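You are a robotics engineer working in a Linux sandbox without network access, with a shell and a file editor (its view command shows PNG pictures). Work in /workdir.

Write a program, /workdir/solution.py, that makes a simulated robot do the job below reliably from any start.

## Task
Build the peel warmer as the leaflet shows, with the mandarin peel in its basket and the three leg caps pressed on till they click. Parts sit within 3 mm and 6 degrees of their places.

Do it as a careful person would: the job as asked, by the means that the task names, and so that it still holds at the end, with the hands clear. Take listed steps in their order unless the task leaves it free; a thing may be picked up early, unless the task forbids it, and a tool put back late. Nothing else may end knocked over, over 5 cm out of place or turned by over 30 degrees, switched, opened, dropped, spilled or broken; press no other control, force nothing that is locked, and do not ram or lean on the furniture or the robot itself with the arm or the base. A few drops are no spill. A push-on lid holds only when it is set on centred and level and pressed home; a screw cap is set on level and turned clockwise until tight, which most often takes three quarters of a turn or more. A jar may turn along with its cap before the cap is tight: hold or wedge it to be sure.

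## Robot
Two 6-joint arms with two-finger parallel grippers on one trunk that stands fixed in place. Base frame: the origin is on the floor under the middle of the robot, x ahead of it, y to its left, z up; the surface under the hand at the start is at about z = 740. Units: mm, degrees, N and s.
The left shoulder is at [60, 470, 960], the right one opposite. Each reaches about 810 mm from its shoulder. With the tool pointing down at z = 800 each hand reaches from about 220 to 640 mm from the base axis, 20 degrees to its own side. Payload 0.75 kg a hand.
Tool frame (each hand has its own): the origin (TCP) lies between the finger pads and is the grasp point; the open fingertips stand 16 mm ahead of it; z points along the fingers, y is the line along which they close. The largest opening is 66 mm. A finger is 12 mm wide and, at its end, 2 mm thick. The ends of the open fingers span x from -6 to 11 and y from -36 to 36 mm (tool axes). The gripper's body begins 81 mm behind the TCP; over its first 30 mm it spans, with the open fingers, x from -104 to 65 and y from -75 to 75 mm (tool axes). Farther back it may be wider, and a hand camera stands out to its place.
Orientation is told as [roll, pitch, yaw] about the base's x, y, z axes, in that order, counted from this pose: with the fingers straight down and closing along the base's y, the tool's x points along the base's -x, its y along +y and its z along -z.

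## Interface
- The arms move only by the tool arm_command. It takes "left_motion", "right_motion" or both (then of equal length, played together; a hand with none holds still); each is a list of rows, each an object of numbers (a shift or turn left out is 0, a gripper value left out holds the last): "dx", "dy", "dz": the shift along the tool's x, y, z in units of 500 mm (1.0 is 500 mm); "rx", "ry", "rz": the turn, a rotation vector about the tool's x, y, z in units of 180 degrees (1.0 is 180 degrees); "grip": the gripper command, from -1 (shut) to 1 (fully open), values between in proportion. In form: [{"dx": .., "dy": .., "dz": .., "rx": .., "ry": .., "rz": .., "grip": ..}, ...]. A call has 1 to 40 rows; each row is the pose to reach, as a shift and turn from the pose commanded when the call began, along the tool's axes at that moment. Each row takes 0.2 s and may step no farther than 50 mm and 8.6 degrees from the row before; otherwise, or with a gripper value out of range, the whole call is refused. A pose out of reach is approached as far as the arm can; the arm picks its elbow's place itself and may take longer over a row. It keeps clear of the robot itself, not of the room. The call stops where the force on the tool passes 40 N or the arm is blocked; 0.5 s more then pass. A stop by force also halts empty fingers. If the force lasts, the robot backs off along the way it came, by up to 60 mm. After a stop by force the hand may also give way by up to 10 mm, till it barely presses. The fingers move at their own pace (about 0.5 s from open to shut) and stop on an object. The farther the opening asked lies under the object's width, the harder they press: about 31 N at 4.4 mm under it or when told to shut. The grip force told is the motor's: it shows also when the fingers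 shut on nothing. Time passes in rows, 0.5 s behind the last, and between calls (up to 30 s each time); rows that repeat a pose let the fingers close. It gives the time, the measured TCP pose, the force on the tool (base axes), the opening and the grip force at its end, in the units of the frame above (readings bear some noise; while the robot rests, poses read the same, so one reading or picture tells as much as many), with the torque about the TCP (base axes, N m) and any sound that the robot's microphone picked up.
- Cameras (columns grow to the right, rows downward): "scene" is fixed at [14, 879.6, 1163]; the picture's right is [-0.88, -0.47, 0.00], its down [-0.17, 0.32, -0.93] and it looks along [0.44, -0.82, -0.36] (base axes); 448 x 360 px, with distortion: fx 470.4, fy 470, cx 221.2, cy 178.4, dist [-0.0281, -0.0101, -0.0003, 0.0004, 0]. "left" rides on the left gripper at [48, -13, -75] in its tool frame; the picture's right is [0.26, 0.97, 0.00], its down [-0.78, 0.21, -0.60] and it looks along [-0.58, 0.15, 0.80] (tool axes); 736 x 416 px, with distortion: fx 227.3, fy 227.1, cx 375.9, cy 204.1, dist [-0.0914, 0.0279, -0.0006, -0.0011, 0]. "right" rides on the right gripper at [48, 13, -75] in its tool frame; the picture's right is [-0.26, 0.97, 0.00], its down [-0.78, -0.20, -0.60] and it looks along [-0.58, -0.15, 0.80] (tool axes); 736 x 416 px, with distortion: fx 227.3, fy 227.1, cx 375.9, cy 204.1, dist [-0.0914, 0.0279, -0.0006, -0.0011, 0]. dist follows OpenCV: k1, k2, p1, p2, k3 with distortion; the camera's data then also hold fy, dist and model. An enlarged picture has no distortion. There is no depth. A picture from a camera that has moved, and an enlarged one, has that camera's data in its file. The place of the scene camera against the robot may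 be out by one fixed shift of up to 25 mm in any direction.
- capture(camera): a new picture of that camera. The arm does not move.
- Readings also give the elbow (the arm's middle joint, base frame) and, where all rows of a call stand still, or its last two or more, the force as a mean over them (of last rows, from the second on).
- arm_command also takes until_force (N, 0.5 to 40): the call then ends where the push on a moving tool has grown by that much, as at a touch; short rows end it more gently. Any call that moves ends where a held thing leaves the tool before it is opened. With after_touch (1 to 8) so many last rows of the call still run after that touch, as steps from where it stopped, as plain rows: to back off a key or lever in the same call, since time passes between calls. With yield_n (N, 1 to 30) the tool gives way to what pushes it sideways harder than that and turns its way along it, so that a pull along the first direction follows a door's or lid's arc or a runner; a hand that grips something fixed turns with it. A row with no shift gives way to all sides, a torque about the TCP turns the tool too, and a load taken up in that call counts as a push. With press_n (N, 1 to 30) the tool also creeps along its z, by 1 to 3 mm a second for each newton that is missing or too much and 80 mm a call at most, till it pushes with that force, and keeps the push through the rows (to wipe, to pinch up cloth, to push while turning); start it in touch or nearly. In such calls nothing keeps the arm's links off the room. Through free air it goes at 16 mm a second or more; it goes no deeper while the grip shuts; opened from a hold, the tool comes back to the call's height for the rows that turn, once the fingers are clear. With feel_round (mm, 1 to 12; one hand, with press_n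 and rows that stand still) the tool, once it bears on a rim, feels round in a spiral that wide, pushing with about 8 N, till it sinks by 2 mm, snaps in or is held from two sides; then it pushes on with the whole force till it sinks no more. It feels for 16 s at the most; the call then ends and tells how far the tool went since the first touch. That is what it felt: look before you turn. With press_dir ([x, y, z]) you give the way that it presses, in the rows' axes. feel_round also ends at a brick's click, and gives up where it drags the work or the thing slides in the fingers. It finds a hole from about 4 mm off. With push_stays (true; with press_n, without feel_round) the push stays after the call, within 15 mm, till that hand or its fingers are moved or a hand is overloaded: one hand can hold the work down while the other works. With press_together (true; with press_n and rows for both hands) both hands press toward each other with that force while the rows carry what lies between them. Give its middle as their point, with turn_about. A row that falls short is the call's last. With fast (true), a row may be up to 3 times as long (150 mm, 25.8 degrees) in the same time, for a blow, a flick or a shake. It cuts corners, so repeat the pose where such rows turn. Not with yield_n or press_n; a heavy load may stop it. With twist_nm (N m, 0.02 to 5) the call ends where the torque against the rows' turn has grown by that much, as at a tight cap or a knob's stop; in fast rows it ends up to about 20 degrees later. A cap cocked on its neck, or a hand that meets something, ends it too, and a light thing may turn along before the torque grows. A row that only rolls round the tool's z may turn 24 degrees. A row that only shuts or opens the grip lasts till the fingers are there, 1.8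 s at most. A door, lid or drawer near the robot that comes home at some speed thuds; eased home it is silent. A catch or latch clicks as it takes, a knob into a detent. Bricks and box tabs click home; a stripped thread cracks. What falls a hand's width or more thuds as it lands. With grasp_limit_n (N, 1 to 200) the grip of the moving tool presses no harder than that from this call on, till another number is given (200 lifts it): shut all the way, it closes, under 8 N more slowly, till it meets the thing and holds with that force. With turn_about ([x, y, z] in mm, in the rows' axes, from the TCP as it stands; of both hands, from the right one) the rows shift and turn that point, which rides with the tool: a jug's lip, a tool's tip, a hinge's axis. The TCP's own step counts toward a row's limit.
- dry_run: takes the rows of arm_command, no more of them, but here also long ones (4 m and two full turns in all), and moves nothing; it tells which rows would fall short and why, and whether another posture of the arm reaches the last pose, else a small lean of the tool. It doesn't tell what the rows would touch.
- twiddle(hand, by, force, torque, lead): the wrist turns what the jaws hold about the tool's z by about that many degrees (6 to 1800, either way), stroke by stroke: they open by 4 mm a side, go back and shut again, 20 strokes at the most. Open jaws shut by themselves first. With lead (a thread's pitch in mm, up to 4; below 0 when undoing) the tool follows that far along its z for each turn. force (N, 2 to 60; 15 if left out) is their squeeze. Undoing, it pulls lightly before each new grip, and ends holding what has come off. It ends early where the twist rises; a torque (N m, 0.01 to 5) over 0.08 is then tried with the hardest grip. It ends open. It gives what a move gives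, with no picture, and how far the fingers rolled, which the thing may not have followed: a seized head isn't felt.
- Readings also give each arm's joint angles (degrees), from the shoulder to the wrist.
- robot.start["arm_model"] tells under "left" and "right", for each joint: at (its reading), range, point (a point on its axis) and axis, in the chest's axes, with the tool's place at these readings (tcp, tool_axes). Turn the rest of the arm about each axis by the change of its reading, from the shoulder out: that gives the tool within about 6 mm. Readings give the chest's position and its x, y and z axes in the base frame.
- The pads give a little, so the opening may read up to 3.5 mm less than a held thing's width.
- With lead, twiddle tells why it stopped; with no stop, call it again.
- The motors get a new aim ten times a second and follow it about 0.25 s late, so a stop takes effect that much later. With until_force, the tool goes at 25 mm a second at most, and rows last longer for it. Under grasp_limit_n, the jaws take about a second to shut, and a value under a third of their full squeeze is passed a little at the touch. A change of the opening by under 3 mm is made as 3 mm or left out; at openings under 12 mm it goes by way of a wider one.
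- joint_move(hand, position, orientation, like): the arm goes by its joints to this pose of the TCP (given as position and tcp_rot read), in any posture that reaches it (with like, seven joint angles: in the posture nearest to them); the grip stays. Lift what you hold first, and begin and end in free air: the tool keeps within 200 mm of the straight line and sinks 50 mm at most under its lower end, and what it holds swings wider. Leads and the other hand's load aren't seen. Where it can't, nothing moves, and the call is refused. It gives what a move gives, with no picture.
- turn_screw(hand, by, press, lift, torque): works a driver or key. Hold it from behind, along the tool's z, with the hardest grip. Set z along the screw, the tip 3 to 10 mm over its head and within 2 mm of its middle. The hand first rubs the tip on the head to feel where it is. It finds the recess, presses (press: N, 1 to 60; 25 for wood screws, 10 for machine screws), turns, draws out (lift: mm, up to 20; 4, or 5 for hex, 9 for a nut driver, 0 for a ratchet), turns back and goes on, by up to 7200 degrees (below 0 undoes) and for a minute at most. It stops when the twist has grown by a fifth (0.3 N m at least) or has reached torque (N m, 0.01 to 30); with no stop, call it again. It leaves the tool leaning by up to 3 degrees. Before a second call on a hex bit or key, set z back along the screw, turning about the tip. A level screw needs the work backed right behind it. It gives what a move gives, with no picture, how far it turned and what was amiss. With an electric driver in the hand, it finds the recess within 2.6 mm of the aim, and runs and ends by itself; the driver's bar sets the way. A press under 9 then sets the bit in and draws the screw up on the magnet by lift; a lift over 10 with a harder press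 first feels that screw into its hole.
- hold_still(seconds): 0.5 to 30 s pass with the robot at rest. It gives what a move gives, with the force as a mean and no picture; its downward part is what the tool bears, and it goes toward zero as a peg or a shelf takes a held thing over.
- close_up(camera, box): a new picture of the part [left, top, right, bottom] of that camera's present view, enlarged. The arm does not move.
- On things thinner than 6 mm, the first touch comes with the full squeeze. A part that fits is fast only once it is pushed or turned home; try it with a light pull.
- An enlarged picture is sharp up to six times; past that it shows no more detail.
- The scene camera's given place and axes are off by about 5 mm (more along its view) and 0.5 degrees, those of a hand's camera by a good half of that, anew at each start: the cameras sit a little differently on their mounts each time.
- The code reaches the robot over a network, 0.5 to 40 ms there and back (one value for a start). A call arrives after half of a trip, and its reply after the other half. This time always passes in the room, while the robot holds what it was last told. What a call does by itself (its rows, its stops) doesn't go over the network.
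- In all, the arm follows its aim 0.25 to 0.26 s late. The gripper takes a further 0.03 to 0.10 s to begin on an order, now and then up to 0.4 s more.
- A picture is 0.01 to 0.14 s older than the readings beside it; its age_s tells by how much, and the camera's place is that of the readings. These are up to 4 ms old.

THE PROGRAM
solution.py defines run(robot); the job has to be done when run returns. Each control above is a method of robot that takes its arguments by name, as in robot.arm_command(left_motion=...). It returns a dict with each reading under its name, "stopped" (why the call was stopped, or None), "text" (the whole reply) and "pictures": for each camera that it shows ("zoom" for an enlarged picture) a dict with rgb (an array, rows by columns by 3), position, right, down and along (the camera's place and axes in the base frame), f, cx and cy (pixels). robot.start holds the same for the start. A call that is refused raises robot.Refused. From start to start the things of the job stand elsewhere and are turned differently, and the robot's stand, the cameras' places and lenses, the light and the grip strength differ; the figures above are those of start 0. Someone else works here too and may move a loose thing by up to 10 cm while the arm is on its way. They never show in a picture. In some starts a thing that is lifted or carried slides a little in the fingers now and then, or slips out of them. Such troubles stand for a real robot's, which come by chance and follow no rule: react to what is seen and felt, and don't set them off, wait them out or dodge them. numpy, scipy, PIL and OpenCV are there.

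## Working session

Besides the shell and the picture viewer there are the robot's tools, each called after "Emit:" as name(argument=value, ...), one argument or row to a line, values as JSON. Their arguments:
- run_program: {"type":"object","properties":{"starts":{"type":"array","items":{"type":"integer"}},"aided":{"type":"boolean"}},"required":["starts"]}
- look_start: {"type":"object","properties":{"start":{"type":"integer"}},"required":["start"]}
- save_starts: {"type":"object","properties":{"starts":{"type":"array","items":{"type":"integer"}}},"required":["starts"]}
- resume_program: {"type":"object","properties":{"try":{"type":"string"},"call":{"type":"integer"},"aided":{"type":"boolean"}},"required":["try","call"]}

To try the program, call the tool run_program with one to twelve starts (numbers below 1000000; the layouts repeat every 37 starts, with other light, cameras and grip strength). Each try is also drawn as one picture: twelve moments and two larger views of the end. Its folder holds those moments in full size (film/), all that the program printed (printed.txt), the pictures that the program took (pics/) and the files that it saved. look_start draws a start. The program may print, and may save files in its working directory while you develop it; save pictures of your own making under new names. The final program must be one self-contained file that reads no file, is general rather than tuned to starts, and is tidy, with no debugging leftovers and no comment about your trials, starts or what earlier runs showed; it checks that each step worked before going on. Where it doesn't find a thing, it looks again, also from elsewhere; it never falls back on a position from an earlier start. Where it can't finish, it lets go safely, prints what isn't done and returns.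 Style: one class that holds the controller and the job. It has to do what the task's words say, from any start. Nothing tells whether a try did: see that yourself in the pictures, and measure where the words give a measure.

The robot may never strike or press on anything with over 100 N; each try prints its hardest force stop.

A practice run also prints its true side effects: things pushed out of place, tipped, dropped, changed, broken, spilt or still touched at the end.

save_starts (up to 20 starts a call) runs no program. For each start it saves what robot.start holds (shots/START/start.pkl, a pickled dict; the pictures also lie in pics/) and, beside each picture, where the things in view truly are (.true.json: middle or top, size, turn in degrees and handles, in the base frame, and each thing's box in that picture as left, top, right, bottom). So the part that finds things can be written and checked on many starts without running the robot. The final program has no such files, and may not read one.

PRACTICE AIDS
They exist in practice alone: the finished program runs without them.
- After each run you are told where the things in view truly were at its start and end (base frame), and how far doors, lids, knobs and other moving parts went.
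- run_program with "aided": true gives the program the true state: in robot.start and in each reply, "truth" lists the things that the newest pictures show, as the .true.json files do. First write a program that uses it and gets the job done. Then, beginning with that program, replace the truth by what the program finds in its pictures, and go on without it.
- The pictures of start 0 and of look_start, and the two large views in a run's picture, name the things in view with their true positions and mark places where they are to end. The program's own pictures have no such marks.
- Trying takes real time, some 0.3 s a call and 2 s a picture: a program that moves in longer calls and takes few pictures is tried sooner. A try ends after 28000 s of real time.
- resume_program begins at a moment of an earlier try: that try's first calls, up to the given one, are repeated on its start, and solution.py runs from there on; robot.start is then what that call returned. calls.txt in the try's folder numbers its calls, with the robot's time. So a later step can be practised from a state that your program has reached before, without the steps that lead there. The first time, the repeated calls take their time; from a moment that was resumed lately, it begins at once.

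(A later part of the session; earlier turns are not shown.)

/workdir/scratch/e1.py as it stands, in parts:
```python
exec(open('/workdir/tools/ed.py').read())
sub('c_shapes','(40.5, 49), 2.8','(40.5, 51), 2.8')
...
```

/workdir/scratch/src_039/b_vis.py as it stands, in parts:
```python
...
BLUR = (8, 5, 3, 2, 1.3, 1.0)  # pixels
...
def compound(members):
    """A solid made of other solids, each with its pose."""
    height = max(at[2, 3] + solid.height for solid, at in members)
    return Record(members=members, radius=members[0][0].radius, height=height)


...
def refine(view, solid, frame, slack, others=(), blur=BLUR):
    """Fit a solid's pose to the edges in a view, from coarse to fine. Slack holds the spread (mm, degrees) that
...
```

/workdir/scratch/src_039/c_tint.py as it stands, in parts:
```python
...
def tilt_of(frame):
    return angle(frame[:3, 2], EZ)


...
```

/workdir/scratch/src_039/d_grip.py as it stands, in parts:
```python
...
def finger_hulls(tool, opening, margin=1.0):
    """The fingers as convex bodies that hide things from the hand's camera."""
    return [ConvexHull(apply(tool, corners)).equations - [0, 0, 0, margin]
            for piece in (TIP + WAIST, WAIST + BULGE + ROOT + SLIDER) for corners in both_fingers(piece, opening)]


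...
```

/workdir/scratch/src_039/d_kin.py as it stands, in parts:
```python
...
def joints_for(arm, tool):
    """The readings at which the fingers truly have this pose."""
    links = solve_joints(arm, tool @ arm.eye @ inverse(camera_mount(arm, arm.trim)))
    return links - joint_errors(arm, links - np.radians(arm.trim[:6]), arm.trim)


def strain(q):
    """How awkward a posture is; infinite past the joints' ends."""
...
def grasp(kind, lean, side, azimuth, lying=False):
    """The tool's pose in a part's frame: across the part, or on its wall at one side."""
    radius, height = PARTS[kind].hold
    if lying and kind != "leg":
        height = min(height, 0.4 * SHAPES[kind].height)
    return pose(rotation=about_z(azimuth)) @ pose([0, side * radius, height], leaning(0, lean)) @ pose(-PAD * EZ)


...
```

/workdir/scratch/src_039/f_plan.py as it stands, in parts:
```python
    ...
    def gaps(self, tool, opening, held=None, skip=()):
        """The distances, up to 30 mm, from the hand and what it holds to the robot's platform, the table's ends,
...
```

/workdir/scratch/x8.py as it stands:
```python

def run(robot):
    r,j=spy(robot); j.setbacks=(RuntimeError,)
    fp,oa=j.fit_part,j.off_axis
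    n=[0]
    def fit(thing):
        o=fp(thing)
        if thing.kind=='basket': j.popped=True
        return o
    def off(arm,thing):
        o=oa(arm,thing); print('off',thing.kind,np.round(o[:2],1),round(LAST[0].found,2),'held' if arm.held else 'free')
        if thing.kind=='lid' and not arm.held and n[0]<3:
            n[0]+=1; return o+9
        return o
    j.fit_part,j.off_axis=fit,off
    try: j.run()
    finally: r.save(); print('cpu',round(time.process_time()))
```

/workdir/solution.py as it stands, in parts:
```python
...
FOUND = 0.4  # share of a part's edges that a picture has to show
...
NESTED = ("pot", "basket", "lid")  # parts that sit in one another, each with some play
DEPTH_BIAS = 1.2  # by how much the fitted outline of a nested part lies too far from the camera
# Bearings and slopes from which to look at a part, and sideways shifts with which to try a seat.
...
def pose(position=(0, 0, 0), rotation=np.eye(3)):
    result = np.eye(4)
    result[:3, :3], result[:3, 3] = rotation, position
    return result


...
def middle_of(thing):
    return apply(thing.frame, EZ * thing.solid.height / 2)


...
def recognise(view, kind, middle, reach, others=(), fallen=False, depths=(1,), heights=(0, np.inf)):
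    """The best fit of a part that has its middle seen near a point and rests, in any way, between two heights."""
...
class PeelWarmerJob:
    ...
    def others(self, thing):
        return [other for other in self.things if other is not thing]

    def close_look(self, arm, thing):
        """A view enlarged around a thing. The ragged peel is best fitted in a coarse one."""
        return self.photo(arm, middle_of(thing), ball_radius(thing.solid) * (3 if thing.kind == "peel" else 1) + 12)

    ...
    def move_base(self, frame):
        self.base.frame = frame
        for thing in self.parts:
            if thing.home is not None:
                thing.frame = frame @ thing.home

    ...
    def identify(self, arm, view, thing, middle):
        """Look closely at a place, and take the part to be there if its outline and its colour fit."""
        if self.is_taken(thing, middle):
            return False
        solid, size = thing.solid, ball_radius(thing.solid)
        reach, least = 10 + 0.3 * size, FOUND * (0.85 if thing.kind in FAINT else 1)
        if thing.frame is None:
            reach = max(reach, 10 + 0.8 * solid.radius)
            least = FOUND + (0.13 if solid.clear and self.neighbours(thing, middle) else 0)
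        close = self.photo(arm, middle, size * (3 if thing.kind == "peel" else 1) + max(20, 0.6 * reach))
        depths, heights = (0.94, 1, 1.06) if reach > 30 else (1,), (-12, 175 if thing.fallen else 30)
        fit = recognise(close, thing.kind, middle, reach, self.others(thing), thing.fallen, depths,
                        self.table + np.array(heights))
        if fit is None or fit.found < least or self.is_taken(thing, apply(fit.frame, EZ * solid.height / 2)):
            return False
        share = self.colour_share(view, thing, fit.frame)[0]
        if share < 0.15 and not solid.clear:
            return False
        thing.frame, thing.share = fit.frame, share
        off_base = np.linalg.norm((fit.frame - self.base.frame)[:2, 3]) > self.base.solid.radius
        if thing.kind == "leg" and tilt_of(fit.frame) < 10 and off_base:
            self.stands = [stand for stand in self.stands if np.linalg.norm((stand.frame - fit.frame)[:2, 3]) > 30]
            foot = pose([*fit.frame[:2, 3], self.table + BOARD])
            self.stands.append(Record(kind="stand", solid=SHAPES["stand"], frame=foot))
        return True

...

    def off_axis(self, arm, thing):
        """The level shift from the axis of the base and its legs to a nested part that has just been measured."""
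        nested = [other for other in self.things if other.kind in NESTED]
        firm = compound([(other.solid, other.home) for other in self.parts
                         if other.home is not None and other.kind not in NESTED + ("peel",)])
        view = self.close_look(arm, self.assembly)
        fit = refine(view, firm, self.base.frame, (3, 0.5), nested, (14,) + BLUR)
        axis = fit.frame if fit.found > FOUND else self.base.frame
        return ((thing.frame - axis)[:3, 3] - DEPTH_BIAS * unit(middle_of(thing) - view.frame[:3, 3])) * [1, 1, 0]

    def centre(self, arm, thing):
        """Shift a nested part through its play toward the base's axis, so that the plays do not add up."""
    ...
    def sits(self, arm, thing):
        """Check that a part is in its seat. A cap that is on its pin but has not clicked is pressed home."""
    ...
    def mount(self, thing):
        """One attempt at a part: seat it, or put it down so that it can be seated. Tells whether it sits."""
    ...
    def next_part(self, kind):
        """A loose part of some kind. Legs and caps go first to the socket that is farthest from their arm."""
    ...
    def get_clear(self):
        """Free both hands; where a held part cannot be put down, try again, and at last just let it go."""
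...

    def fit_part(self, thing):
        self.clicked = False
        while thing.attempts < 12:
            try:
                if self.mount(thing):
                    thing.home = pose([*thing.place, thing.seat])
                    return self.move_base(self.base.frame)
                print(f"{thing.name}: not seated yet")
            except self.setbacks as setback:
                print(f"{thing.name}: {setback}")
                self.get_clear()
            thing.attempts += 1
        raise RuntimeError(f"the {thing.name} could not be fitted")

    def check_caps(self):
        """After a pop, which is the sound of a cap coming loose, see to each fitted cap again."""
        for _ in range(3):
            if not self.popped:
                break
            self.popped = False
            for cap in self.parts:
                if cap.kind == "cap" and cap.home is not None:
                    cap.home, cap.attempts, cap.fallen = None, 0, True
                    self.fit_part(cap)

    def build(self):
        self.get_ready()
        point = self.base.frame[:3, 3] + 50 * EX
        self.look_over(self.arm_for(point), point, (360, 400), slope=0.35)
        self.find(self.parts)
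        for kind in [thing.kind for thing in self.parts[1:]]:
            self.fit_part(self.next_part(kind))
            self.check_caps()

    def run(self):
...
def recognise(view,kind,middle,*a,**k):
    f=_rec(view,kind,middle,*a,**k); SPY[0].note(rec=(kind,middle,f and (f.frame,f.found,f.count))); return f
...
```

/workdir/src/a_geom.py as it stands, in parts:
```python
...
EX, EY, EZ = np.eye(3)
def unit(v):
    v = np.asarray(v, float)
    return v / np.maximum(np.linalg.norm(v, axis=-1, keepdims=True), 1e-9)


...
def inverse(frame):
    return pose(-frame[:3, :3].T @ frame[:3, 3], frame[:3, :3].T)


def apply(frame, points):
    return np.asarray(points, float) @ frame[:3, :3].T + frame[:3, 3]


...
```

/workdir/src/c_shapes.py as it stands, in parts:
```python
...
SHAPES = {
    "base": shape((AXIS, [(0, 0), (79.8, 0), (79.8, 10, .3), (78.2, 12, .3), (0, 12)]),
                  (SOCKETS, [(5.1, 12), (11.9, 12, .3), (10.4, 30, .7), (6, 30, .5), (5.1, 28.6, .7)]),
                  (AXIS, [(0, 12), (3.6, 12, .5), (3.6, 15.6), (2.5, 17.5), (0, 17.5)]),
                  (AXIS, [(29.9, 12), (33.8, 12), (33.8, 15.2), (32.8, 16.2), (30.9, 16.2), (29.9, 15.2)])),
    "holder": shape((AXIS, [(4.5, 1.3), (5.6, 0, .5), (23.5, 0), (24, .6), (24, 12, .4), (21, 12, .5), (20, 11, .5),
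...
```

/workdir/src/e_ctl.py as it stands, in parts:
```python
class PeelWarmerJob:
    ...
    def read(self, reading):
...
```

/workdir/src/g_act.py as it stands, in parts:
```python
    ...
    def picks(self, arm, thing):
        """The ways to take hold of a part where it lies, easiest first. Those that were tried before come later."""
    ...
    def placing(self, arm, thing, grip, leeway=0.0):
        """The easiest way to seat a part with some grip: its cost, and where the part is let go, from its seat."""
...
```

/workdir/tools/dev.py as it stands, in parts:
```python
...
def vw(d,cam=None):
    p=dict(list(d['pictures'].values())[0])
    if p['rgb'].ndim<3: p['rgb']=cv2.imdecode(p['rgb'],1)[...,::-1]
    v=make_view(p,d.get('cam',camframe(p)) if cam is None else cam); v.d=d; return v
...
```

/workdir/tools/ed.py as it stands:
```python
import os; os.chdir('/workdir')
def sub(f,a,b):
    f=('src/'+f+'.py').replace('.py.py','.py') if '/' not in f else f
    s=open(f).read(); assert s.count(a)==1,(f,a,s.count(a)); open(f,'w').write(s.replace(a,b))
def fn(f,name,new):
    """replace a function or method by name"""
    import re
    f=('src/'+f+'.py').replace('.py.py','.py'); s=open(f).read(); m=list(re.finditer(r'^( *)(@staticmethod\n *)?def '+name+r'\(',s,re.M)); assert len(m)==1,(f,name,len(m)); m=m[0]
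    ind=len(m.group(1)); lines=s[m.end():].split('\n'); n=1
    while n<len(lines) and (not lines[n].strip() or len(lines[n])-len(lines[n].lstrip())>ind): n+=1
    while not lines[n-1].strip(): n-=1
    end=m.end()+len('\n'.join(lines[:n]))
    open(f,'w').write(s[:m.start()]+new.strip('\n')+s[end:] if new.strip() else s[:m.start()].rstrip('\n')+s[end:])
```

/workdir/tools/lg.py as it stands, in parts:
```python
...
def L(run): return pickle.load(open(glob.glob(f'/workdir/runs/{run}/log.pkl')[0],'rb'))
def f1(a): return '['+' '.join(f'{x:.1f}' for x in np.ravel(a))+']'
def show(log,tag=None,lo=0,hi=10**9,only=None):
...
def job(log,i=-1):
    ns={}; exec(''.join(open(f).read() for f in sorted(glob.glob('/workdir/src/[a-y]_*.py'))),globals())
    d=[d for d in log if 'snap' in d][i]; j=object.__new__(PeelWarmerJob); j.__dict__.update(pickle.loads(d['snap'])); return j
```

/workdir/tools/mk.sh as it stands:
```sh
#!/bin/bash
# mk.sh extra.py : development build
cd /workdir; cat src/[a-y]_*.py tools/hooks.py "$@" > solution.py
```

```bash
cd /workdir && cat > scratch/q9.py <<'E'
exec(open('/workdir/tools/lg.py').read())
log=L('045_start58'); j=job(log,2)
lid=j.parts[-1]; print(f1(lid.frame[:3,3]),tilt_of(lid.frame),f1(j.base.frame[:3,3]),j.table)
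arm=j.arms['right']
print(len(j.picks(arm,lid)),[(o.lean,o.azimuth,round(o.cost,1)) for o in j.picks(arm,lid)[:8]])
for lean in (20,30,40,50,60):
    print(lean,j.placing(arm,lid,inverse(grasp('lid',lean,0,0)))[0])
    best=min(((strain(joints_for(arm,lid.frame@grasp('lid',lean,0,a))),a) for a in range(0,360,15)))
    tool=lid.frame@grasp('lid',lean,0,best[1]); print('  ',best,f1(j.gaps(tool,34)))
k=[i for i,d in enumerate(log) if 'snap' in d]; print(k); show(log,lo=k[2]-12,hi=k[2])
# click forces
for r in sorted(glob.glob('/workdir/runs/0[34][0-9]_start*/log.pkl')):
    r=r.split('/')[-2]
    if r<'033': continue
    log=L(r); s=r
    for i,d in enumerate(log):
        if 'snap' in str(d.get('heard')) and 'h' in d:
            F=log[i-1].get(d['h']+'_ft_force') or [0,0,0]
            s+=f" {'T' if 'press_cap' in d['stack'] else 'H'}{F[2]:.0f}"
    print(s)
E
python3 scratch/q9.py
```

```text
[547.6 16.7 894.9] 179.85921159673154 [549.2 15.9 741.4] 740.5798295249089
0 []
20 inf
   (inf, 0) [30.0 30.0 -112.6 26.6 -10.8 -7.6 -8.7 -6.2 -7.3 -9.9 10.4 4.9 20.1 20.7 -3.4 -3.0 -1.6 6.9]
30 inf
   (inf, 0) [30.0 30.0 -98.9 30.0 -10.3 -7.1 -2.6 -5.5 -5.9 -9.9 27.3 1.5 18.2 16.3 -3.4 -3.0 -1.4 6.9]
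40 0.7983819368862916
   (inf, 0) [30.0 30.0 -78.4 30.0 -10.6 -3.8 3.8 -3.5 -1.0 -11.3 -2.7 16.7 11.0 -3.4 -3.2 -0.9 6.8 30.0]
50 0.3931426905714326
   (inf, 0) [30.0 30.0 -55.6 30.0 -9.9 6.0 14.8 2.8 0.6 -9.2 -5.4 15.1 6.0 -3.5 -3.1 -0.8 6.8 30.0]
60 0.8102006516711626
   (inf, 0) [30.0 30.0 -37.8 30.0 -10.5 20.2 28.5 13.5 6.7 -9.4 -5.9 14.5 0.9 -3.6 -3.0 -0.8 7.0 30.0]
[934, 1080, 1084, 1088, 1092, 1096, 1100, 1104]
1072 1179 arm_c find_base_again/travel at[487.2 68.3 961.4] w0.0 F[-6.1 5.3 -0.5]
1073 0 close find_base_again/track base True [549.3 15.8 741.3] ax[-0.4 -0.2] f0.60 n654
1074 0 close track base True [549.2 15.9 741.4] ax[-0.5 -0.3] f0.60 n650
1075 0 close track basket True [548.7 14.8 842.4] ax[-0.3 -0.2] f0.81 n268
1076 0 close track lid True [549.1 14.4 880.7] ax[0.3 -0.2] f0.68 n83
1077 0 close 
1078 1182 arm_c inspect/travel at[443.3 35.7 1075.2] w0.0 F[-6.8 10.5 -5.1]
1079 0 captu inspect/survey
1080 0 close inspect rec lid [546.0 14.3 896.3] tilt180 f0.75
1081 1186 joint recover
1082 1189 arm_c inspect/travel at[515.0 118.6 1057.1] w0.0 F[10.8 -6.8 3.6]
1083 0 captu inspect/survey
1084 0 close inspect rec lid [547.6 16.7 894.9] tilt180 f0.95
033_start16 H11 H18 H10
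033_start18 H10 H16 H13
033_start21 H10 H16 H14
033_start25 H12 H13 T22
033_start31 H14 H9 H17
033_start32 H18 H-3 H18 H16
033_start33 H14 H15 H17
033_start34 H12 H14 H14
033_start35 H19 H13 H10
033_start36
035_start36
036_start36
037_start36
038_start37 H13 H13 H17
038_start38 H13 H15 H15
038_start39 H18 T18 H20
038_start40 H18 H16 H16
038_start41 H11 H16 H12
038_start42 H10 H14 H12
038_start43 H10 H18 H14
038_start44 T16 H9 H12
038_start45 H15 H13 H15
038_start46 H18 H16 H18
038_start62 H16 H16 H17
038_start73 H12 H14 H17
040_start48 H11 H9 H20
040_start58 H9 H10 T24
045_start41 H9 H15 H10
045_start44 H24 T20 H9
045_start48 H8 H12 H20
045_start58 H10 H10 T18
```

```bash
cd /workdir && cat src/c_tint.py
```

```text
# ---- Finding parts in pictures

# Warmth, greenness and lightness against the table's wood (logarithmic): the mean, then the spread.
MATERIALS = {
    "wood": ((-0.02, 0.0, -0.05), (0.12, 0.03, 0.3)),
    "board": ((-1.05, -0.05, -0.25), (0.11, 0.03, 0.35)),
    "teal": ((-1.0, 0.2, -0.1), (0.2, 0.08, 0.35)),
    "white": ((-0.45, -0.03, 0.55), (0.1, 0.03, 0.2)),
    "grey": ((-0.55, -0.05, 0.0), (0.22, 0.04, 0.25)),
    "black": ((-0.55, -0.05, -0.7), (0.17, 0.035, 0.28)),
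    "brass": ((0.2, 0.2, -0.6), (0.6, 0.14, 0.3)),
    "copper": ((0.6, -0.1, -0.25), (0.45, 0.06, 0.45)),
    "orange": ((1.2, 0.2, -0.2), (0.5, 0.22, 0.25)),
    "red": ((0.35, -0.42, -0.45), (0.25, 0.1, 0.25)),
}


def in_the_clear(view, points):
    """The pixels of some points, and which of them lie in the view clear of the shut gripper."""
    pixels, depth = project(view, points)
    ray = (pixels - view.centre) / view.f
    return pixels, inside(view, pixels) & (depth > 50) & (ray[..., 1] < 0.3 * ray[..., 0] ** 2 - 0.27)


def well_seen(camera, points):
    """Which points on the table a hand's camera would show well, with some room round them."""
    local = apply(inverse(camera), points)
    x, y = local[..., :2].T / np.maximum(local[..., 2], 1)
    near = np.linalg.norm(local, axis=-1) < 1.4 * (camera[2, 3] - points[..., 2])
    return near & (np.abs(x) < 1.2) & (y > -0.75) & (y < 0.3 * x ** 2 - 0.36)


def wood_colour(view, table_points):
    pixels, seen = in_the_clear(view, table_points)
    colours = sample(view.smooth, pixels[seen][None, ::7])[0]
    warm = colours[:, 0] > 1.3 * colours[:, 2]
    return np.median(colours[warm], axis=0) if warm.sum() > 30 else None


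def material_maps(view, wood):
    """For each material, how likely each pixel shows it."""
    red, green, blue = cv2.split(np.log(view.smooth / wood.astype(np.float32) + 0.1))
    traits = red - blue, green - (red + blue) / 2, (red + green + blue) / 3
    odds = {}
    for name, (mean, spread) in MATERIALS.items():
        distance = sum(((t - m) / s) ** 2 for t, m, s in zip(traits, mean, spread))
        odds[name] = np.exp(-0.5 * distance) / spread[0] / spread[1]
    total = sum(odds.values()) + 1e-3
    return {name: chance / total for name, chance in odds.items()}


def table_mask(floor):
    """The table's part of a picture: the hull round its largest stretches of wood and board."""
    count, labels, stats, _ = cv2.connectedComponentsWithStats(cv2.dilate(np.uint8(floor > 0.6), np.ones((7, 7))))
    mask = np.zeros(floor.shape, np.float32)
    if count > 1:
        cv2.fillConvexPoly(mask, cv2.convexHull(cv2.findNonZero(np.uint8(labels == 1 + stats[1:, 4].argmax()))), 1)
    return mask


def relief_of(ground):
    """The ground's height everywhere: a board's within each board's rectangle, and wherever no bare table is near."""
    raised = np.uint8(distance_transform_edt(ground != 0) * CELL > 25)
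    boards = cv2.morphologyEx(np.uint8(ground == BOARD), cv2.MORPH_OPEN, np.ones((5, 5)))
    for contour in cv2.findContours(boards, cv2.RETR_EXTERNAL, cv2.CHAIN_APPROX_SIMPLE)[0]:
        cv2.fillConvexPoly(raised, np.int32(np.round(cv2.boxPoints(cv2.minAreaRect(contour)))), 1)
    return np.where(np.isnan(ground), BOARD * cv2.dilate(raised, np.ones((3, 3))), ground)


def silhouette(view, thing):
    """The pixels that a thing covers."""
    mask = np.zeros(view.rgb.shape[:2], np.uint8)
    pixels, depth = project(view, apply(thing.frame, thing.solid.hull))
    if depth.min() > 20:
        cv2.fillConvexPoly(mask, cv2.convexHull(np.round(pixels).astype(np.int32)), 1)
    return cv2.dilate(mask, np.ones((5, 5))) > 0


def coverage(view, chances, points):
    """The mean chance over each row of points, and the share of them that is in view."""
    pixels, seen = in_the_clear(view, points)
    return (sample(chances, pixels) * seen).sum(axis=1) / np.maximum(seen.sum(axis=1), 1), seen.mean(axis=1)


def likeness(view, chances, free, solid, rotation, places):
    """How much a solid, with free table round it, seems to have its middle at each place."""
    body = (solid.skin - EZ * solid.height / 2) @ rotation.T
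    share, seen = coverage(view, chances, places[:, None] + body)
    phi = np.arange(16) * np.pi / 8
    around = (np.hypot(body[:, 0], body[:, 1]).max() + 12) * np.c_[np.cos(phi), np.sin(phi), 0 * phi]
    around[:, 2] = body[:, 2].min()
    return share * coverage(view, free, places[:, None] + around)[0] ** 2 * (seen > 0.85)


def rim_likeness(view, solid, places):
    """How much the bright rim of a clear tube seems to stand over each place for its middle."""
    lines = cv2.dilate(cv2.morphologyEx(view.tone.mean(axis=2), cv2.MORPH_TOPHAT, np.ones((7, 7))), np.ones((3, 3)))
    phi = np.arange(24) * np.pi / 12
    tops, circle = places[:, None] + EZ * solid.height / 2, np.c_[np.cos(phi), np.sin(phi), 0 * phi]
    on, within, beyond = (sample(lines, project(view, tops + circle * (solid.radius + d))[0]) for d in (-1.5, -10, 7))
    return np.clip(20 * (on - np.maximum(within, beyond)), -1, 1).mean(axis=1)


def best_places(places, scores, apart):
    """The three best of some places, each with its score, that lie well apart."""
    best = []
    while len(best) < 3 and scores.max(initial=0) > 0:
        best.append((scores.max(), places[scores.argmax()]))
        scores = scores * (np.linalg.norm(places - best[-1][1], axis=1) > apart)
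    return best


def attitudes(kind, fallen=False):
    """The ways in which a part may rest, in groups, each with how far off (degrees) it may be:
    upright, aslant on an edge, on its side, upside down, on a facet of its dome."""
    spins = [about_z(a) for a in (range(0, 120, 12) if kind in ("base", "ring") else [0])]

    def tipped(degrees, count):
        return [turn(about_z(360 * k / count) @ EY * np.radians(degrees)) @ spin
                for k in range(count) for spin in spins]

    if len(spins) > 1:
        return [(spins, 5)] + fallen * [(tipped(12, 5), 8)]
    if kind == "leg":
        return [(spins, 0.5)] + fallen * [(tipped(90, 72), 3)]
    over = [(tipped(90, 18), 4), (tipped(180, 1), 1)] if fallen or kind == "cap" else []
    facets = [(tipped(143, 12) + tipped(117, 15), 5)] if kind == "cap" else []
    return [(spins, 2), (tipped(12, 6) + tipped(25, 8), 6)] + over + facets


def middle_of(thing):
    return apply(thing.frame, EZ * thing.solid.height / 2)


def tilt_of(frame):
    return angle(frame[:3, 2], EZ)


def cap_end_agrees(view, frame):
    """Whether the end of a cap that faces the view is dark if it is the hollow one, and light if it is the top."""
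    solid = SHAPES["cap"]
    facing = unit(view.frame[:3, 3] - frame[:3, 3]) @ frame[:3, 2]
    end = np.array([(0, 0, 0), (2, 0, 0), (-2, 0, 0), (0, 2, 0), (0, -2, 0)]) + EZ * solid.height * (facing > 0)
    end, body = (sample(view.smooth, project(view, apply(frame, p))[0][None])[0, :, 0] for p in (end, solid.skin))
    return abs(facing) < 0.45 or (end.mean() < 0.65 * np.percentile(body, 70)) == (facing < 0)


def recognise(view, kind, middle, reach, others=(), fallen=False, depths=(1,), heights=(0, np.inf)):
    """The best fit of a part that has its middle seen near a point and rests, in any way, between two heights."""
    solid, eye, fits = SHAPES[kind], view.frame[:3, 3], []
    end_for_end = pose(solid.height * EZ, turn(np.pi * EY))
    for rotations, slack in attitudes(kind, fallen):
        trials = [pose(eye + (middle - eye) * depth - rotation[:, 2] * solid.height / 2, rotation)
                  for rotation in rotations for depth in depths]
        for trial in search(view, solid, trials, reach, others, keep=3):
            fits.append(refine(view, solid, trial, (6, slack), others))
            for _ in range(3 if kind == "leg" and tilt_of(trial) > 45 else 0):
                fits.append(refine(view, solid, fits[-1].frame @ end_for_end, (6, slack), others))

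    def merit(fit):
        return fit.found * fit.count ** 0.3 * (0.7 if kind == "cap" and not cap_end_agrees(view, fit.frame) else 1)

    resting = [fit for fit in fits if heights[0] < apply(fit.frame, solid.hull)[:, 2].min() < heights[1]]
    return max(resting, key=merit, default=None)
```

```bash
cd /workdir && cat > scratch/q10.py <<'E'
exec(open('/workdir/tools/lg.py').read())
T={'045_start58':(-1,0),'045_start48':(2,0),'045_start44':(0,1)}
for r,t in T.items():
    log=L(r); print(r,t)
    for i,d in enumerate(log):
        if d['tag']=='lid' and d['call']=='close_up' and 'track' not in d and 'rec' not in d and 'track' in log[i-1] and log[i-1]['track'][0]=='lid':
            v=vw(d); v.fingers=finger_hulls(d['tool'],d['op']); th={k:f for k,f in d['things']}
            fixed=compound([(SHAPES[k],h) for k,h in d['asm'] if k not in('pot','basket','peel','lid')])
            f=refine(v,fixed,th['base'],(3,.5),[Record(solid=SHAPES[k],frame=th[k]) for k in('pot','basket','lid')],(14,)+BLUR)
            ray=unit(apply(th['lid'],16*EZ)-v.frame[:3,3])
            own=th['lid'][:3,3]-apply(f.frame,141*EZ)
            print(i,'held' if d['held'] else 'free','world',f1((th['lid']-f.frame)[:3,3]-1.2*ray),'own',f1(own-1.5*ray),'proj',f1(own-ray*own[2]/ray[2]),'tilt',f1(np.degrees(f.frame[:2,2])),'dist',round(np.linalg.norm(th['lid'][:3,3]-v.frame[:3,3])))
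log=L('045_start48'); idx=[i for i,d in enumerate(log) if d['tag']=='lid' and 'centre' in d['stack']]; show(log,lo=idx[0]-3,hi=idx[-1]+9)
E
python3 scratch/q10.py
```

```text
045_start58 (-1, 0)
1061 held world [-1.0 0.2 142.2] own [-1.0 -0.0 1.4] proj [0.9 1.2 0.0] tilt [-0.1 0.0] dist 112
1070 free world [-0.6 0.6 140.7] own [-0.4 0.3 -0.1] proj [-0.5 0.3 0.0] tilt [-0.1 0.1] dist 171
1077 free world [-0.7 -1.0 139.7] own [0.2 -0.4 -1.1] proj [-0.9 0.5 0.0] tilt [-0.5 -0.2] dist 212
045_start48 (2, 0)
1286 held world [-0.3 3.6 141.2] own [0.4 1.7 0.4] proj [0.7 2.1 0.0] tilt [-0.3 0.7] dist 112
1297 free world [1.8 1.7 141.3] own [1.9 0.1 0.6] proj [2.2 0.5 0.0] tilt [-0.1 0.6] dist 171
1304 free world [2.4 -0.1 140.5] own [2.0 0.1 -0.3] proj [1.7 0.3 0.0] tilt [0.1 -0.0] dist 214
045_start44 (0, 1)
1145 held world [-2.2 0.1 140.9] own [-0.5 0.3 0.1] proj [-0.4 0.5 0.0] tilt [-0.7 -0.2] dist 111
1156 free world [-0.2 0.6 140.7] own [0.3 0.6 -0.2] proj [0.1 0.4 0.0] tilt [-0.3 -0.1] dist 169
1163 free world [0.1 -0.9 140.3] own [0.7 0.2 -0.5] proj [0.4 0.5 0.0] tilt [-0.3 -0.4] dist 208
1190 free world [0.2 -1.0 140.4] own [0.7 0.4 -0.3] proj [0.5 0.5 0.0] tilt [-0.2 -0.5] dist 216
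1239 held world [-2.8 -0.3 141.2] own [-1.9 0.5 0.4] proj [-1.6 0.2 0.0] tilt [-0.4 -0.3] dist 124
1249 free world [-0.5 -0.3 140.3] own [0.4 0.7 -0.5] proj [0.2 0.9 0.0] tilt [-0.4 -0.3] dist 183
1279 1445 arm_c put_on/lower/steer miss[-0.1 0.0 -0.2] tz883.6 F[-0.8 0.3 2.5]
1280 1446 arm_c put_on/lower/steer miss[0.6 0.2 1.7] tz881.8 F[-9.3 -9.6 1.1]
1281 1447 arm_c put_on/lower/steer miss[0.3 0.2 1.4] tz882.0 F[-6.0 -8.1 2.0]
1282 1448 arm_c put_on/centre at[499.0 18.7 909.3] w18.7 F[5.4 7.7 5.0]
1283 0 close put_on/centre/track base True [498.9 14.5 742.2] ax[-0.4 0.8] f0.63 n159
1284 0 close put_on/centre/track basket True [497.9 16.2 843.8] ax[-0.2 0.7] f0.76 n202
1285 0 close put_on/centre/track lid True [498.8 17.9 882.8] ax[0.1 -0.2] f0.59 n178 grip[13.9 -0.3 33.9] gax[-28.2 0.3 -49.9]
1286 0 close put_on/centre
1287 1450 arm_c centre/settle/steer miss[-2.5 1.3 0.1] tz882.7 F[-2.8 -2.5 0.1]
1288 1451 arm_c centre/settle/steer miss[-1.2 0.3 0.5] tz882.7 F[-3.1 -2.9 -0.1]
1289 1452 arm_c centre/settle/steer miss[0.2 0.6 0.2] tz882.7 F[-1.1 1.0 2.2]
1290 1453 arm_c put_on/let_go at[500.2 16.2 909.5] w18.7 F[0.3 1.7 2.9]
1291 1454 arm_c put_on/let_go at[500.2 16.1 909.2] w26.6 F[0.8 0.9 1.5]
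1292 1455 arm_c put_on/let_go/steer miss[-1.8 -0.9 -2.1] tz914.7 F[-9.1 -10.6 -1.9]
1293 1458 arm_c put_on/let_go/slide at[481.5 -9.0 960.0] w26.6 F[7.8 8.1 -1.4]
1294 0 close track base True [498.1 13.9 741.4] ax[-0.1 0.7] f0.56 n218
1295 0 close track basket True [498.2 15.2 843.3] ax[0.0 0.5] f0.83 n295
1296 0 close track lid True [499.4 15.6 882.0] ax[-0.1 0.0] f0.66 n185
1297 0 close 
1298 1462 arm_c find_base_again/travel at[293.7 -470.3 1031.4] w26.6 F[5.0 0.0 1.7]
```

```bash
cd /workdir && cat > scratch/e2.py <<'E'
exec(open('/workdir/tools/ed.py').read())
sub('a_geom','DEPTH_BIAS = 1.2','DEPTH_BIAS = 1.5')
fn('g_act','off_axis','''
    def off_axis(self, arm, thing):
        """The level shift from the axis of the base and its legs to a nested part that has just been measured."""
        nested = [other for other in self.things if other.kind in NESTED]
        firm = compound([(other.solid, other.home) for other in self.parts
                         if other.home is not None and other.kind not in (*NESTED, "peel")])
        view = self.close_look(arm, self.assembly)
        fit = refine(view, firm, self.base.frame, (3, 0.5), nested, (14,) + BLUR)
        place = apply(fit.frame if fit.found > FOUND else self.base.frame, thing.seat * EZ)
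        return (thing.frame[:3, 3] - DEPTH_BIAS * unit(middle_of(thing) - view.frame[:3, 3]) - place) * [1, 1, 0]
''')
sub('f_look','''        fit = recognise(close, thing.kind, middle, reach, self.others(thing), thing.fallen, depths,
                        self.table + np.array(heights))
''','''        on_top = thing.kind in NESTED and middle[2] > self.table + 80
        fit = recognise(close, thing.kind, middle, reach, self.others(thing), thing.fallen and not on_top, depths,
                        self.table + np.array(heights))
''')
fn('g_act','fit_part','''
    def fit_part(self, thing):
        """Work at a part until it sits. Tells whether that came about."""
        self.clicked = False
        while thing.attempts < 12:
            try:
                if self.mount(thing):
                    thing.home = pose([*thing.place, thing.seat])
                    self.move_base(self.base.frame)
                    return True
                print(f"{thing.name}: not seated yet")
            except self.setbacks as setback:
                print(f"{thing.name}: {setback}")
                self.get_clear()
            thing.attempts += 1
        return False
''')
fn('g_act','check_caps','''
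    def check_caps(self):
        """See to each fitted cap again. Only a press tells whether it is still home."""
        self.popped = False
        for cap in self.parts:
            if cap.kind == "cap" and cap.home is not None:
                cap.home, cap.attempts, cap.fallen = None, 0, True
                self.fit_part(cap)
''')
sub('g_act','''            self.fit_part(self.next_part(kind))
            self.check_caps()
''','''            thing = self.next_part(kind)
            if not self.fit_part(thing):
                raise RuntimeError(f"the {thing.name} could not be fitted")
            if self.popped:
                self.check_caps()
''')
E
python3 scratch/e2.py && sed -i "s/if thing.kind=='basket': j.popped=True/if thing.kind=='pot': j.popped=True/" scratch/x8.py && tools/mk.sh scratch/x8.py && python3 -c "import ast;ast.parse(open('/workdir/solution.py').read())"
```

```text
(no output)
```

Emit:
run_program(
  starts=[58,48,41,39],
)

```text
start 58: the program ran to its end; ended at 1321 s after 1151 calls; force stops 0; side effects: none; picture: runs/046_start58/film.png
truly, at the start (base frame, mm): peel warmer base middle [545.0, 19.0, 755.0], turned 3.0 degrees; tealight holder middle [397.0, 149.0, 754.0], turned 5.0 degrees; tealight middle [380.0, 245.0, 756.0], turned -90.0 degrees; glass chimney middle [359.0, 379.0, 774.0], turned -12.0 degrees; brass leg middle [465.0, 165.0, 807.0], turned -90.0 degrees; brass leg middle [530.0, 165.0, 807.0], turned -90.0 degrees; brass leg middle [595.0, 165.0, 807.0], turned -90.0 degrees; pot ring middle [539.0, 325.0, 759.0], turned -90.0 degrees; copper pot middle [560.0, -158.0, 776.0], turned -90.0 degrees; steeping basket middle [647.0, -290.0, 770.0], turned 36.0 degrees; mandarin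 peel middle [447.0, -122.0, 758.0], turned 131.0 degrees; copper lid middle [358.0, -373.0, 764.0], turned 158.0 degrees; leg cap middle [377.0, -207.0, 757.0], turned 75.0 degrees; leg cap middle [534.0, -382.0, 757.0], turned 20.0 degrees; leg cap middle [471.0, -311.0, 757.0], turned -132.0 degrees; peel warmer parts board middle [485.0, -250.0, 744.0], turned -90.0 degrees
truly, at the end (base frame, mm): peel warmer base middle [545.0, 19.0, 755.0], turned 3.0 degrees; tealight holder middle [546.0, 19.0, 758.0], turned -78.0 degrees; tealight middle [545.0, 19.0, 767.0], turned -173.0 degrees; glass chimney middle [545.0, 20.0, 778.0], turned 37.0 degrees; brass leg middle [600.0, -9.0, 811.0], turned -109.0 degrees; brass leg middle [493.0, -14.0, 811.0], turned -101.0 degrees; brass leg middle [542.0, 81.0, 811.0], turned -101.0 degrees; pot ring middle [537.0, 14.0, 856.0], turned 123.0 degrees; copper pot middle [545.0, 18.0, 850.0], turned -127.0 degrees; steeping basket middle [545.0, 19.0, 866.0], turned 81.0 degrees; copper lid middle [545.0, 19.0, 897.0], turned 96.0 degrees; leg cap middle [542.0, 81.0, 869.0], turned 167.0 degrees; leg cap middle [493.0, -14.0, 869.0], turned -40.0 degrees; leg cap middle [600.0, -9.0, 869.0], turned 165.0 degrees; peel warmer parts board middle [485.0, -250.0, 744.0], turned -90.0 degrees; peel warmer parts board middle [503.0, 266.0, 753.0], turned -84.0 degrees
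off pot [-0.2 -0.9] 0.49 held
off basket [-0.3 -1.1] 0.6 held
mandarin peel: it cannot be seated as it lies in the fingers
off lid [-0.3  0.1] 0.67 held
off lid [0.4 0.5] 0.61 free
copper lid: not seated yet
off lid [ 0.7 -0.2] 0.57 free
off lid [ 1.2 -0.2] 0.57 free
off lid [0.2 0.2] 0.53 held
off lid [ 0.7 -0.1] 0.57 free
The peel warmer is built.
cpu 134

start 48: the program crashed; ended at 560 s after 485 calls; force stops 0; side effects: none; picture: runs/046_start48/film.png
truly, at the start (base frame, mm): peel warmer base middle [497.0, 17.0, 755.0], turned -97.0 degrees; tealight holder middle [317.0, 141.0, 754.0], turned 91.0 degrees; tealight middle [334.0, 295.0, 756.0], turned 26.0 degrees; glass chimney middle [355.0, 402.0, 774.0], turned 38.0 degrees; brass leg middle [412.0, 170.0, 807.0], turned -87.0 degrees; brass leg middle [477.0, 173.0, 807.0], turned -87.0 degrees; brass leg middle [542.0, 177.0, 807.0], turned -87.0 degrees; pot ring middle [478.0, 334.0, 759.0], turned -87.0 degrees; copper pot middle [516.0, -155.0, 776.0], turned -89.0 degrees; steeping basket middle [579.0, -274.0, 772.0], turned 176.0 degrees; mandarin peel middle [373.0, -337.0, 758.0], turned -157.0 degrees; copper lid middle [413.0, -228.0, 764.0], turned -89.0 degrees; leg cap middle [388.0, -123.0, 757.0], turned 168.0 degrees; leg cap middle [450.0, -309.0, 757.0], turned 155.0 degrees; leg cap middle [344.0, -99.0, 757.0], turned 83.0 degrees; peel warmer parts board middle [426.0, 286.0, 753.0], turned -87.0 degrees
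truly, at the end (base frame, mm): peel warmer base middle [497.0, 17.0, 755.0], turned -97.0 degrees; tealight holder middle [497.0, 17.0, 758.0], turned 13.0 degrees; tealight middle [498.0, 17.0, 767.0], turned -65.0 degrees; glass chimney middle [497.0, 16.0, 778.0], turned 79.0 degrees; brass leg middle [559.0, 9.0, 811.0], turned -174.0 degrees; brass leg middle [460.0, -33.0, 811.0], turned -86.0 degrees; brass leg middle [473.0, 74.0, 811.0], turned -91.0 degrees; pot ring middle [369.0, 563.0, 744.0], turned -30.0 degrees; copper pot middle [516.0, -155.0, 776.0], turned -89.0 degrees; steeping basket middle [579.0, -274.0, 772.0], turned 176.0 degrees; mandarin peel middle [373.0, -337.0, 758.0], turned -157.0 degrees; copper lid middle [413.0, -228.0, 764.0], turned -89.0 degrees; leg cap middle [388.0, -123.0, 757.0], turned 168.0 degrees; leg cap middle [450.0, -309.0, 757.0], turned 155.0 degrees; leg cap middle [344.0, -99.0, 757.0], turned 83.0 degrees; peel warmer parts board middle [426.0, 286.0, 753.0], turned -87.0 degrees
pot ring: it is not seen in the fingers
cpu 63
Traceback (most recent call last):
  File "solution.py", line 1967, in run
    try: j.run()
         ~~~~~^^
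  File "solution.py", line 1880, in run
    self.build()
    ~~~~~~~~~~^^
  File "solution.py", line 1873, in build
    if not self.fit_part(thing):
           ~~~~~~~~~~~~~^^^^^^^
  File "solution.py", line 1958, in fit
    o=fp(thing)
  File "solution.py", line 1847, in fit_part
    if self.mount(thing):
       ~~~~~~~~~~^^^^^^^
  File "solution.py", line 1934, in mo
    def mo(thing): r.tag=thing.kind+(str(SOCKETS.index(thing.place)) if thing.place in SOCKETS else ''); return m(thing)
                                                                                                                ~^^^^^^^
  File "solution.py", line 1798, in mount
    arm = self.inspect(thing)
  File "solution.py", line 1925, in g
    try: o=f(*a,**k)
           ~^^^^^^^^
  File "solution.py", line 1245, in inspect
    if self.identify(arm, view, thing, middle_of(thing)):
       ~~~~~~~~~~~~~^^^^^^^^^^^^^^^^^^^^^^^^^^^^^^^^^^^^
  File "solution.py", line 1159, in identify
    fit = recognise(close, thing.kind, middle, reach, self.others(thing), thing.fallen and not on_top, depths,
  File "solution.py", line 1946, in recognise
    f=_rec(view,kind,middle,*a,**k); SPY[0].note(rec=(kind,middle,f and (f.frame,f.found,f.count))); return f
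  File "solution.py", line 599, in recognise
    for rotations, slack in attitudes(kind, fallen):
                            ~~~~~~~~~^^^^^^^^^^^^^^
  File "solution.py", line 570, in attitudes
    return [(spins, 5)] + fallen * [(tipped(12, 5), 8)]
                          ~~~~~~~^~~~~~~~~~~~~~~~~~~~~~
TypeError: can't multiply sequence by non-int of type 'numpy.bool'

start 41: the program ran to its end; ended at 1267 s after 1161 calls; force stops 1, the hardest at 40 N; side effects: none; picture: runs/046_start41/film.png
truly, at the start (base frame, mm): peel warmer base middle [535.0, 15.0, 755.0], turned -90.0 degrees; tealight holder middle [333.0, 160.0, 752.0], turned 123.0 degrees; tealight middle [395.0, 410.0, 756.0], turned -6.0 degrees; glass chimney middle [410.0, 258.0, 774.0], turned 87.0 degrees; brass leg middle [465.0, 177.0, 807.0], turned -87.0 degrees; brass leg middle [530.0, 180.0, 807.0], turned -87.0 degrees; brass leg middle [595.0, 184.0, 807.0], turned -87.0 degrees; pot ring middle [532.0, 341.0, 759.0], turned -87.0 degrees; copper pot middle [578.0, -224.0, 776.0], turned 88.0 degrees; steeping basket middle [557.0, -366.0, 772.0], turned 77.0 degrees; mandarin peel middle [383.0, -394.0, 758.0], turned 147.0 degrees; copper lid middle [367.0, -126.0, 764.0], turned -78.0 degrees; leg cap middle [446.0, -88.0, 749.0], turned -90.0 degrees; leg cap middle [432.0, -334.0, 757.0], turned -52.0 degrees; leg cap middle [362.0, -204.0, 757.0], turned 68.0 degrees; peel warmer parts board middle [476.0, -270.0, 744.0], turned -93.0 degrees
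truly, at the end (base frame, mm): peel warmer base middle [535.0, 15.0, 755.0], turned -90.0 degrees; tealight holder middle [535.0, 15.0, 758.0], turned -95.0 degrees; tealight middle [535.0, 14.0, 767.0], turned -103.0 degrees; glass chimney middle [534.0, 16.0, 778.0], turned 158.0 degrees; brass leg middle [597.0, 15.0, 812.0], turned 164.0 degrees; brass leg middle [504.0, -38.0, 811.0], turned -179.0 degrees; brass leg middle [504.0, 69.0, 811.0], turned -104.0 degrees; pot ring middle [530.0, 7.0, 856.0], turned 150.0 degrees; copper pot middle [534.0, 16.0, 850.0], turned -175.0 degrees; steeping basket middle [534.0, 16.0, 867.0], turned -159.0 degrees; copper lid middle [534.0, 15.0, 898.0], turned -101.0 degrees; leg cap middle [504.0, -38.0, 869.0], turned -30.0 degrees; leg cap middle [504.0, 69.0, 869.0], turned 57.0 degrees; leg cap middle [597.0, 15.0, 869.0], turned -18.0 degrees; peel warmer parts board middle [479.0, 293.0, 753.0], turned -87.0 degrees; peel warmer parts board middle [476.0, -270.0, 744.0], turned -93.0 degrees
off pot [-1.3 -1.5] 0.67 held
leg cap: stopped in row 3 (left hand): the force on the tool passed its limit at 40 N (the readings are from after the stop); the commanded pose is now the measured one
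off basket [0.1 0.7] 0.48 held
off lid [-1.5  1.3] 0.53 held
off lid [-0.3  0.1] 0.49 free
copper lid: not seated yet
off lid [-1.2  0.6] 0.55 free
off lid [0. 0.] 0.57 free
off lid [-1.4  0.4] 0.52 held
off lid [ 0.4 -0.4] 0.5 free
The peel warmer is built.
cpu 125

start 39: the program ran to its end; ended at 1206 s after 1095 calls; force stops 0; side effects: none; picture: runs/046_start39/film.png
truly, at the start (base frame, mm): peel warmer base middle [535.0, -35.0, 755.0], turned -90.0 degrees; tealight holder middle [346.0, 156.0, 754.0], turned -168.0 degrees; tealight middle [521.0, 213.0, 756.0], turned 1.0 degrees; glass chimney middle [405.0, 355.0, 774.0], turned 98.0 degrees; brass leg middle [437.0, 158.0, 807.0], turned -92.0 degrees; brass leg middle [502.0, 156.0, 807.0], turned -92.0 degrees; brass leg middle [567.0, 154.0, 807.0], turned -92.0 degrees; pot ring middle [517.0, 316.0, 759.0], turned -92.0 degrees; copper pot middle [560.0, -208.0, 776.0], turned -90.0 degrees; steeping basket middle [651.0, -383.0, 769.0], turned 170.0 degrees; mandarin peel middle [367.0, -152.0, 758.0], turned 151.0 degrees; copper lid middle [457.0, -280.0, 764.0], turned -90.0 degrees; leg cap middle [421.0, -501.0, 749.0], turned 8.0 degrees; leg cap middle [445.0, -208.0, 757.0], turned 53.0 degrees; leg cap middle [506.0, -446.0, 757.0], turned -44.0 degrees; peel warmer parts board middle [485.0, -300.0, 744.0], turned -90.0 degrees
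truly, at the end (base frame, mm): peel warmer base middle [535.0, -35.0, 755.0], turned -90.0 degrees; tealight holder middle [535.0, -34.0, 758.0], turned 144.0 degrees; tealight middle [534.0, -34.0, 767.0], turned 36.0 degrees; glass chimney middle [535.0, -35.0, 778.0], turned -12.0 degrees; brass leg middle [597.0, -35.0, 811.0], turned -92.0 degrees; brass leg middle [504.0, -88.0, 811.0], turned 169.0 degrees; brass leg middle [504.0, 19.0, 811.0], turned -100.0 degrees; pot ring middle [531.0, -42.0, 856.0], turned 150.0 degrees; copper pot middle [535.0, -33.0, 850.0], turned -102.0 degrees; steeping basket middle [534.0, -34.0, 866.0], turned -166.0 degrees; copper lid middle [535.0, -35.0, 897.0], turned 4.0 degrees; leg cap middle [597.0, -35.0, 869.0], turned -103.0 degrees; leg cap middle [504.0, 19.0, 869.0], turned 152.0 degrees; leg cap middle [504.0, -88.0, 869.0], turned 1.0 degrees; peel warmer parts board middle [485.0, -300.0, 744.0], turned -90.0 degrees; peel warmer parts board middle [461.0, 272.0, 753.0], turned -92.0 degrees
off pot [-0.5  0.3] 0.59 held
off basket [-0.3 -0. ] 0.67 held
off lid [-0.6  0.7] 0.57 held
off lid [-0.2  1.1] 0.48 free
copper lid: not seated yet
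off lid [-0.2  1.3] 0.57 free
off lid [-0.5  1.5] 0.47 free
off lid [-0.9 -0.8] 0.56 held
off lid [ 0.4 -0.3] 0.45 free
The peel warmer is built.
cpu 118
```

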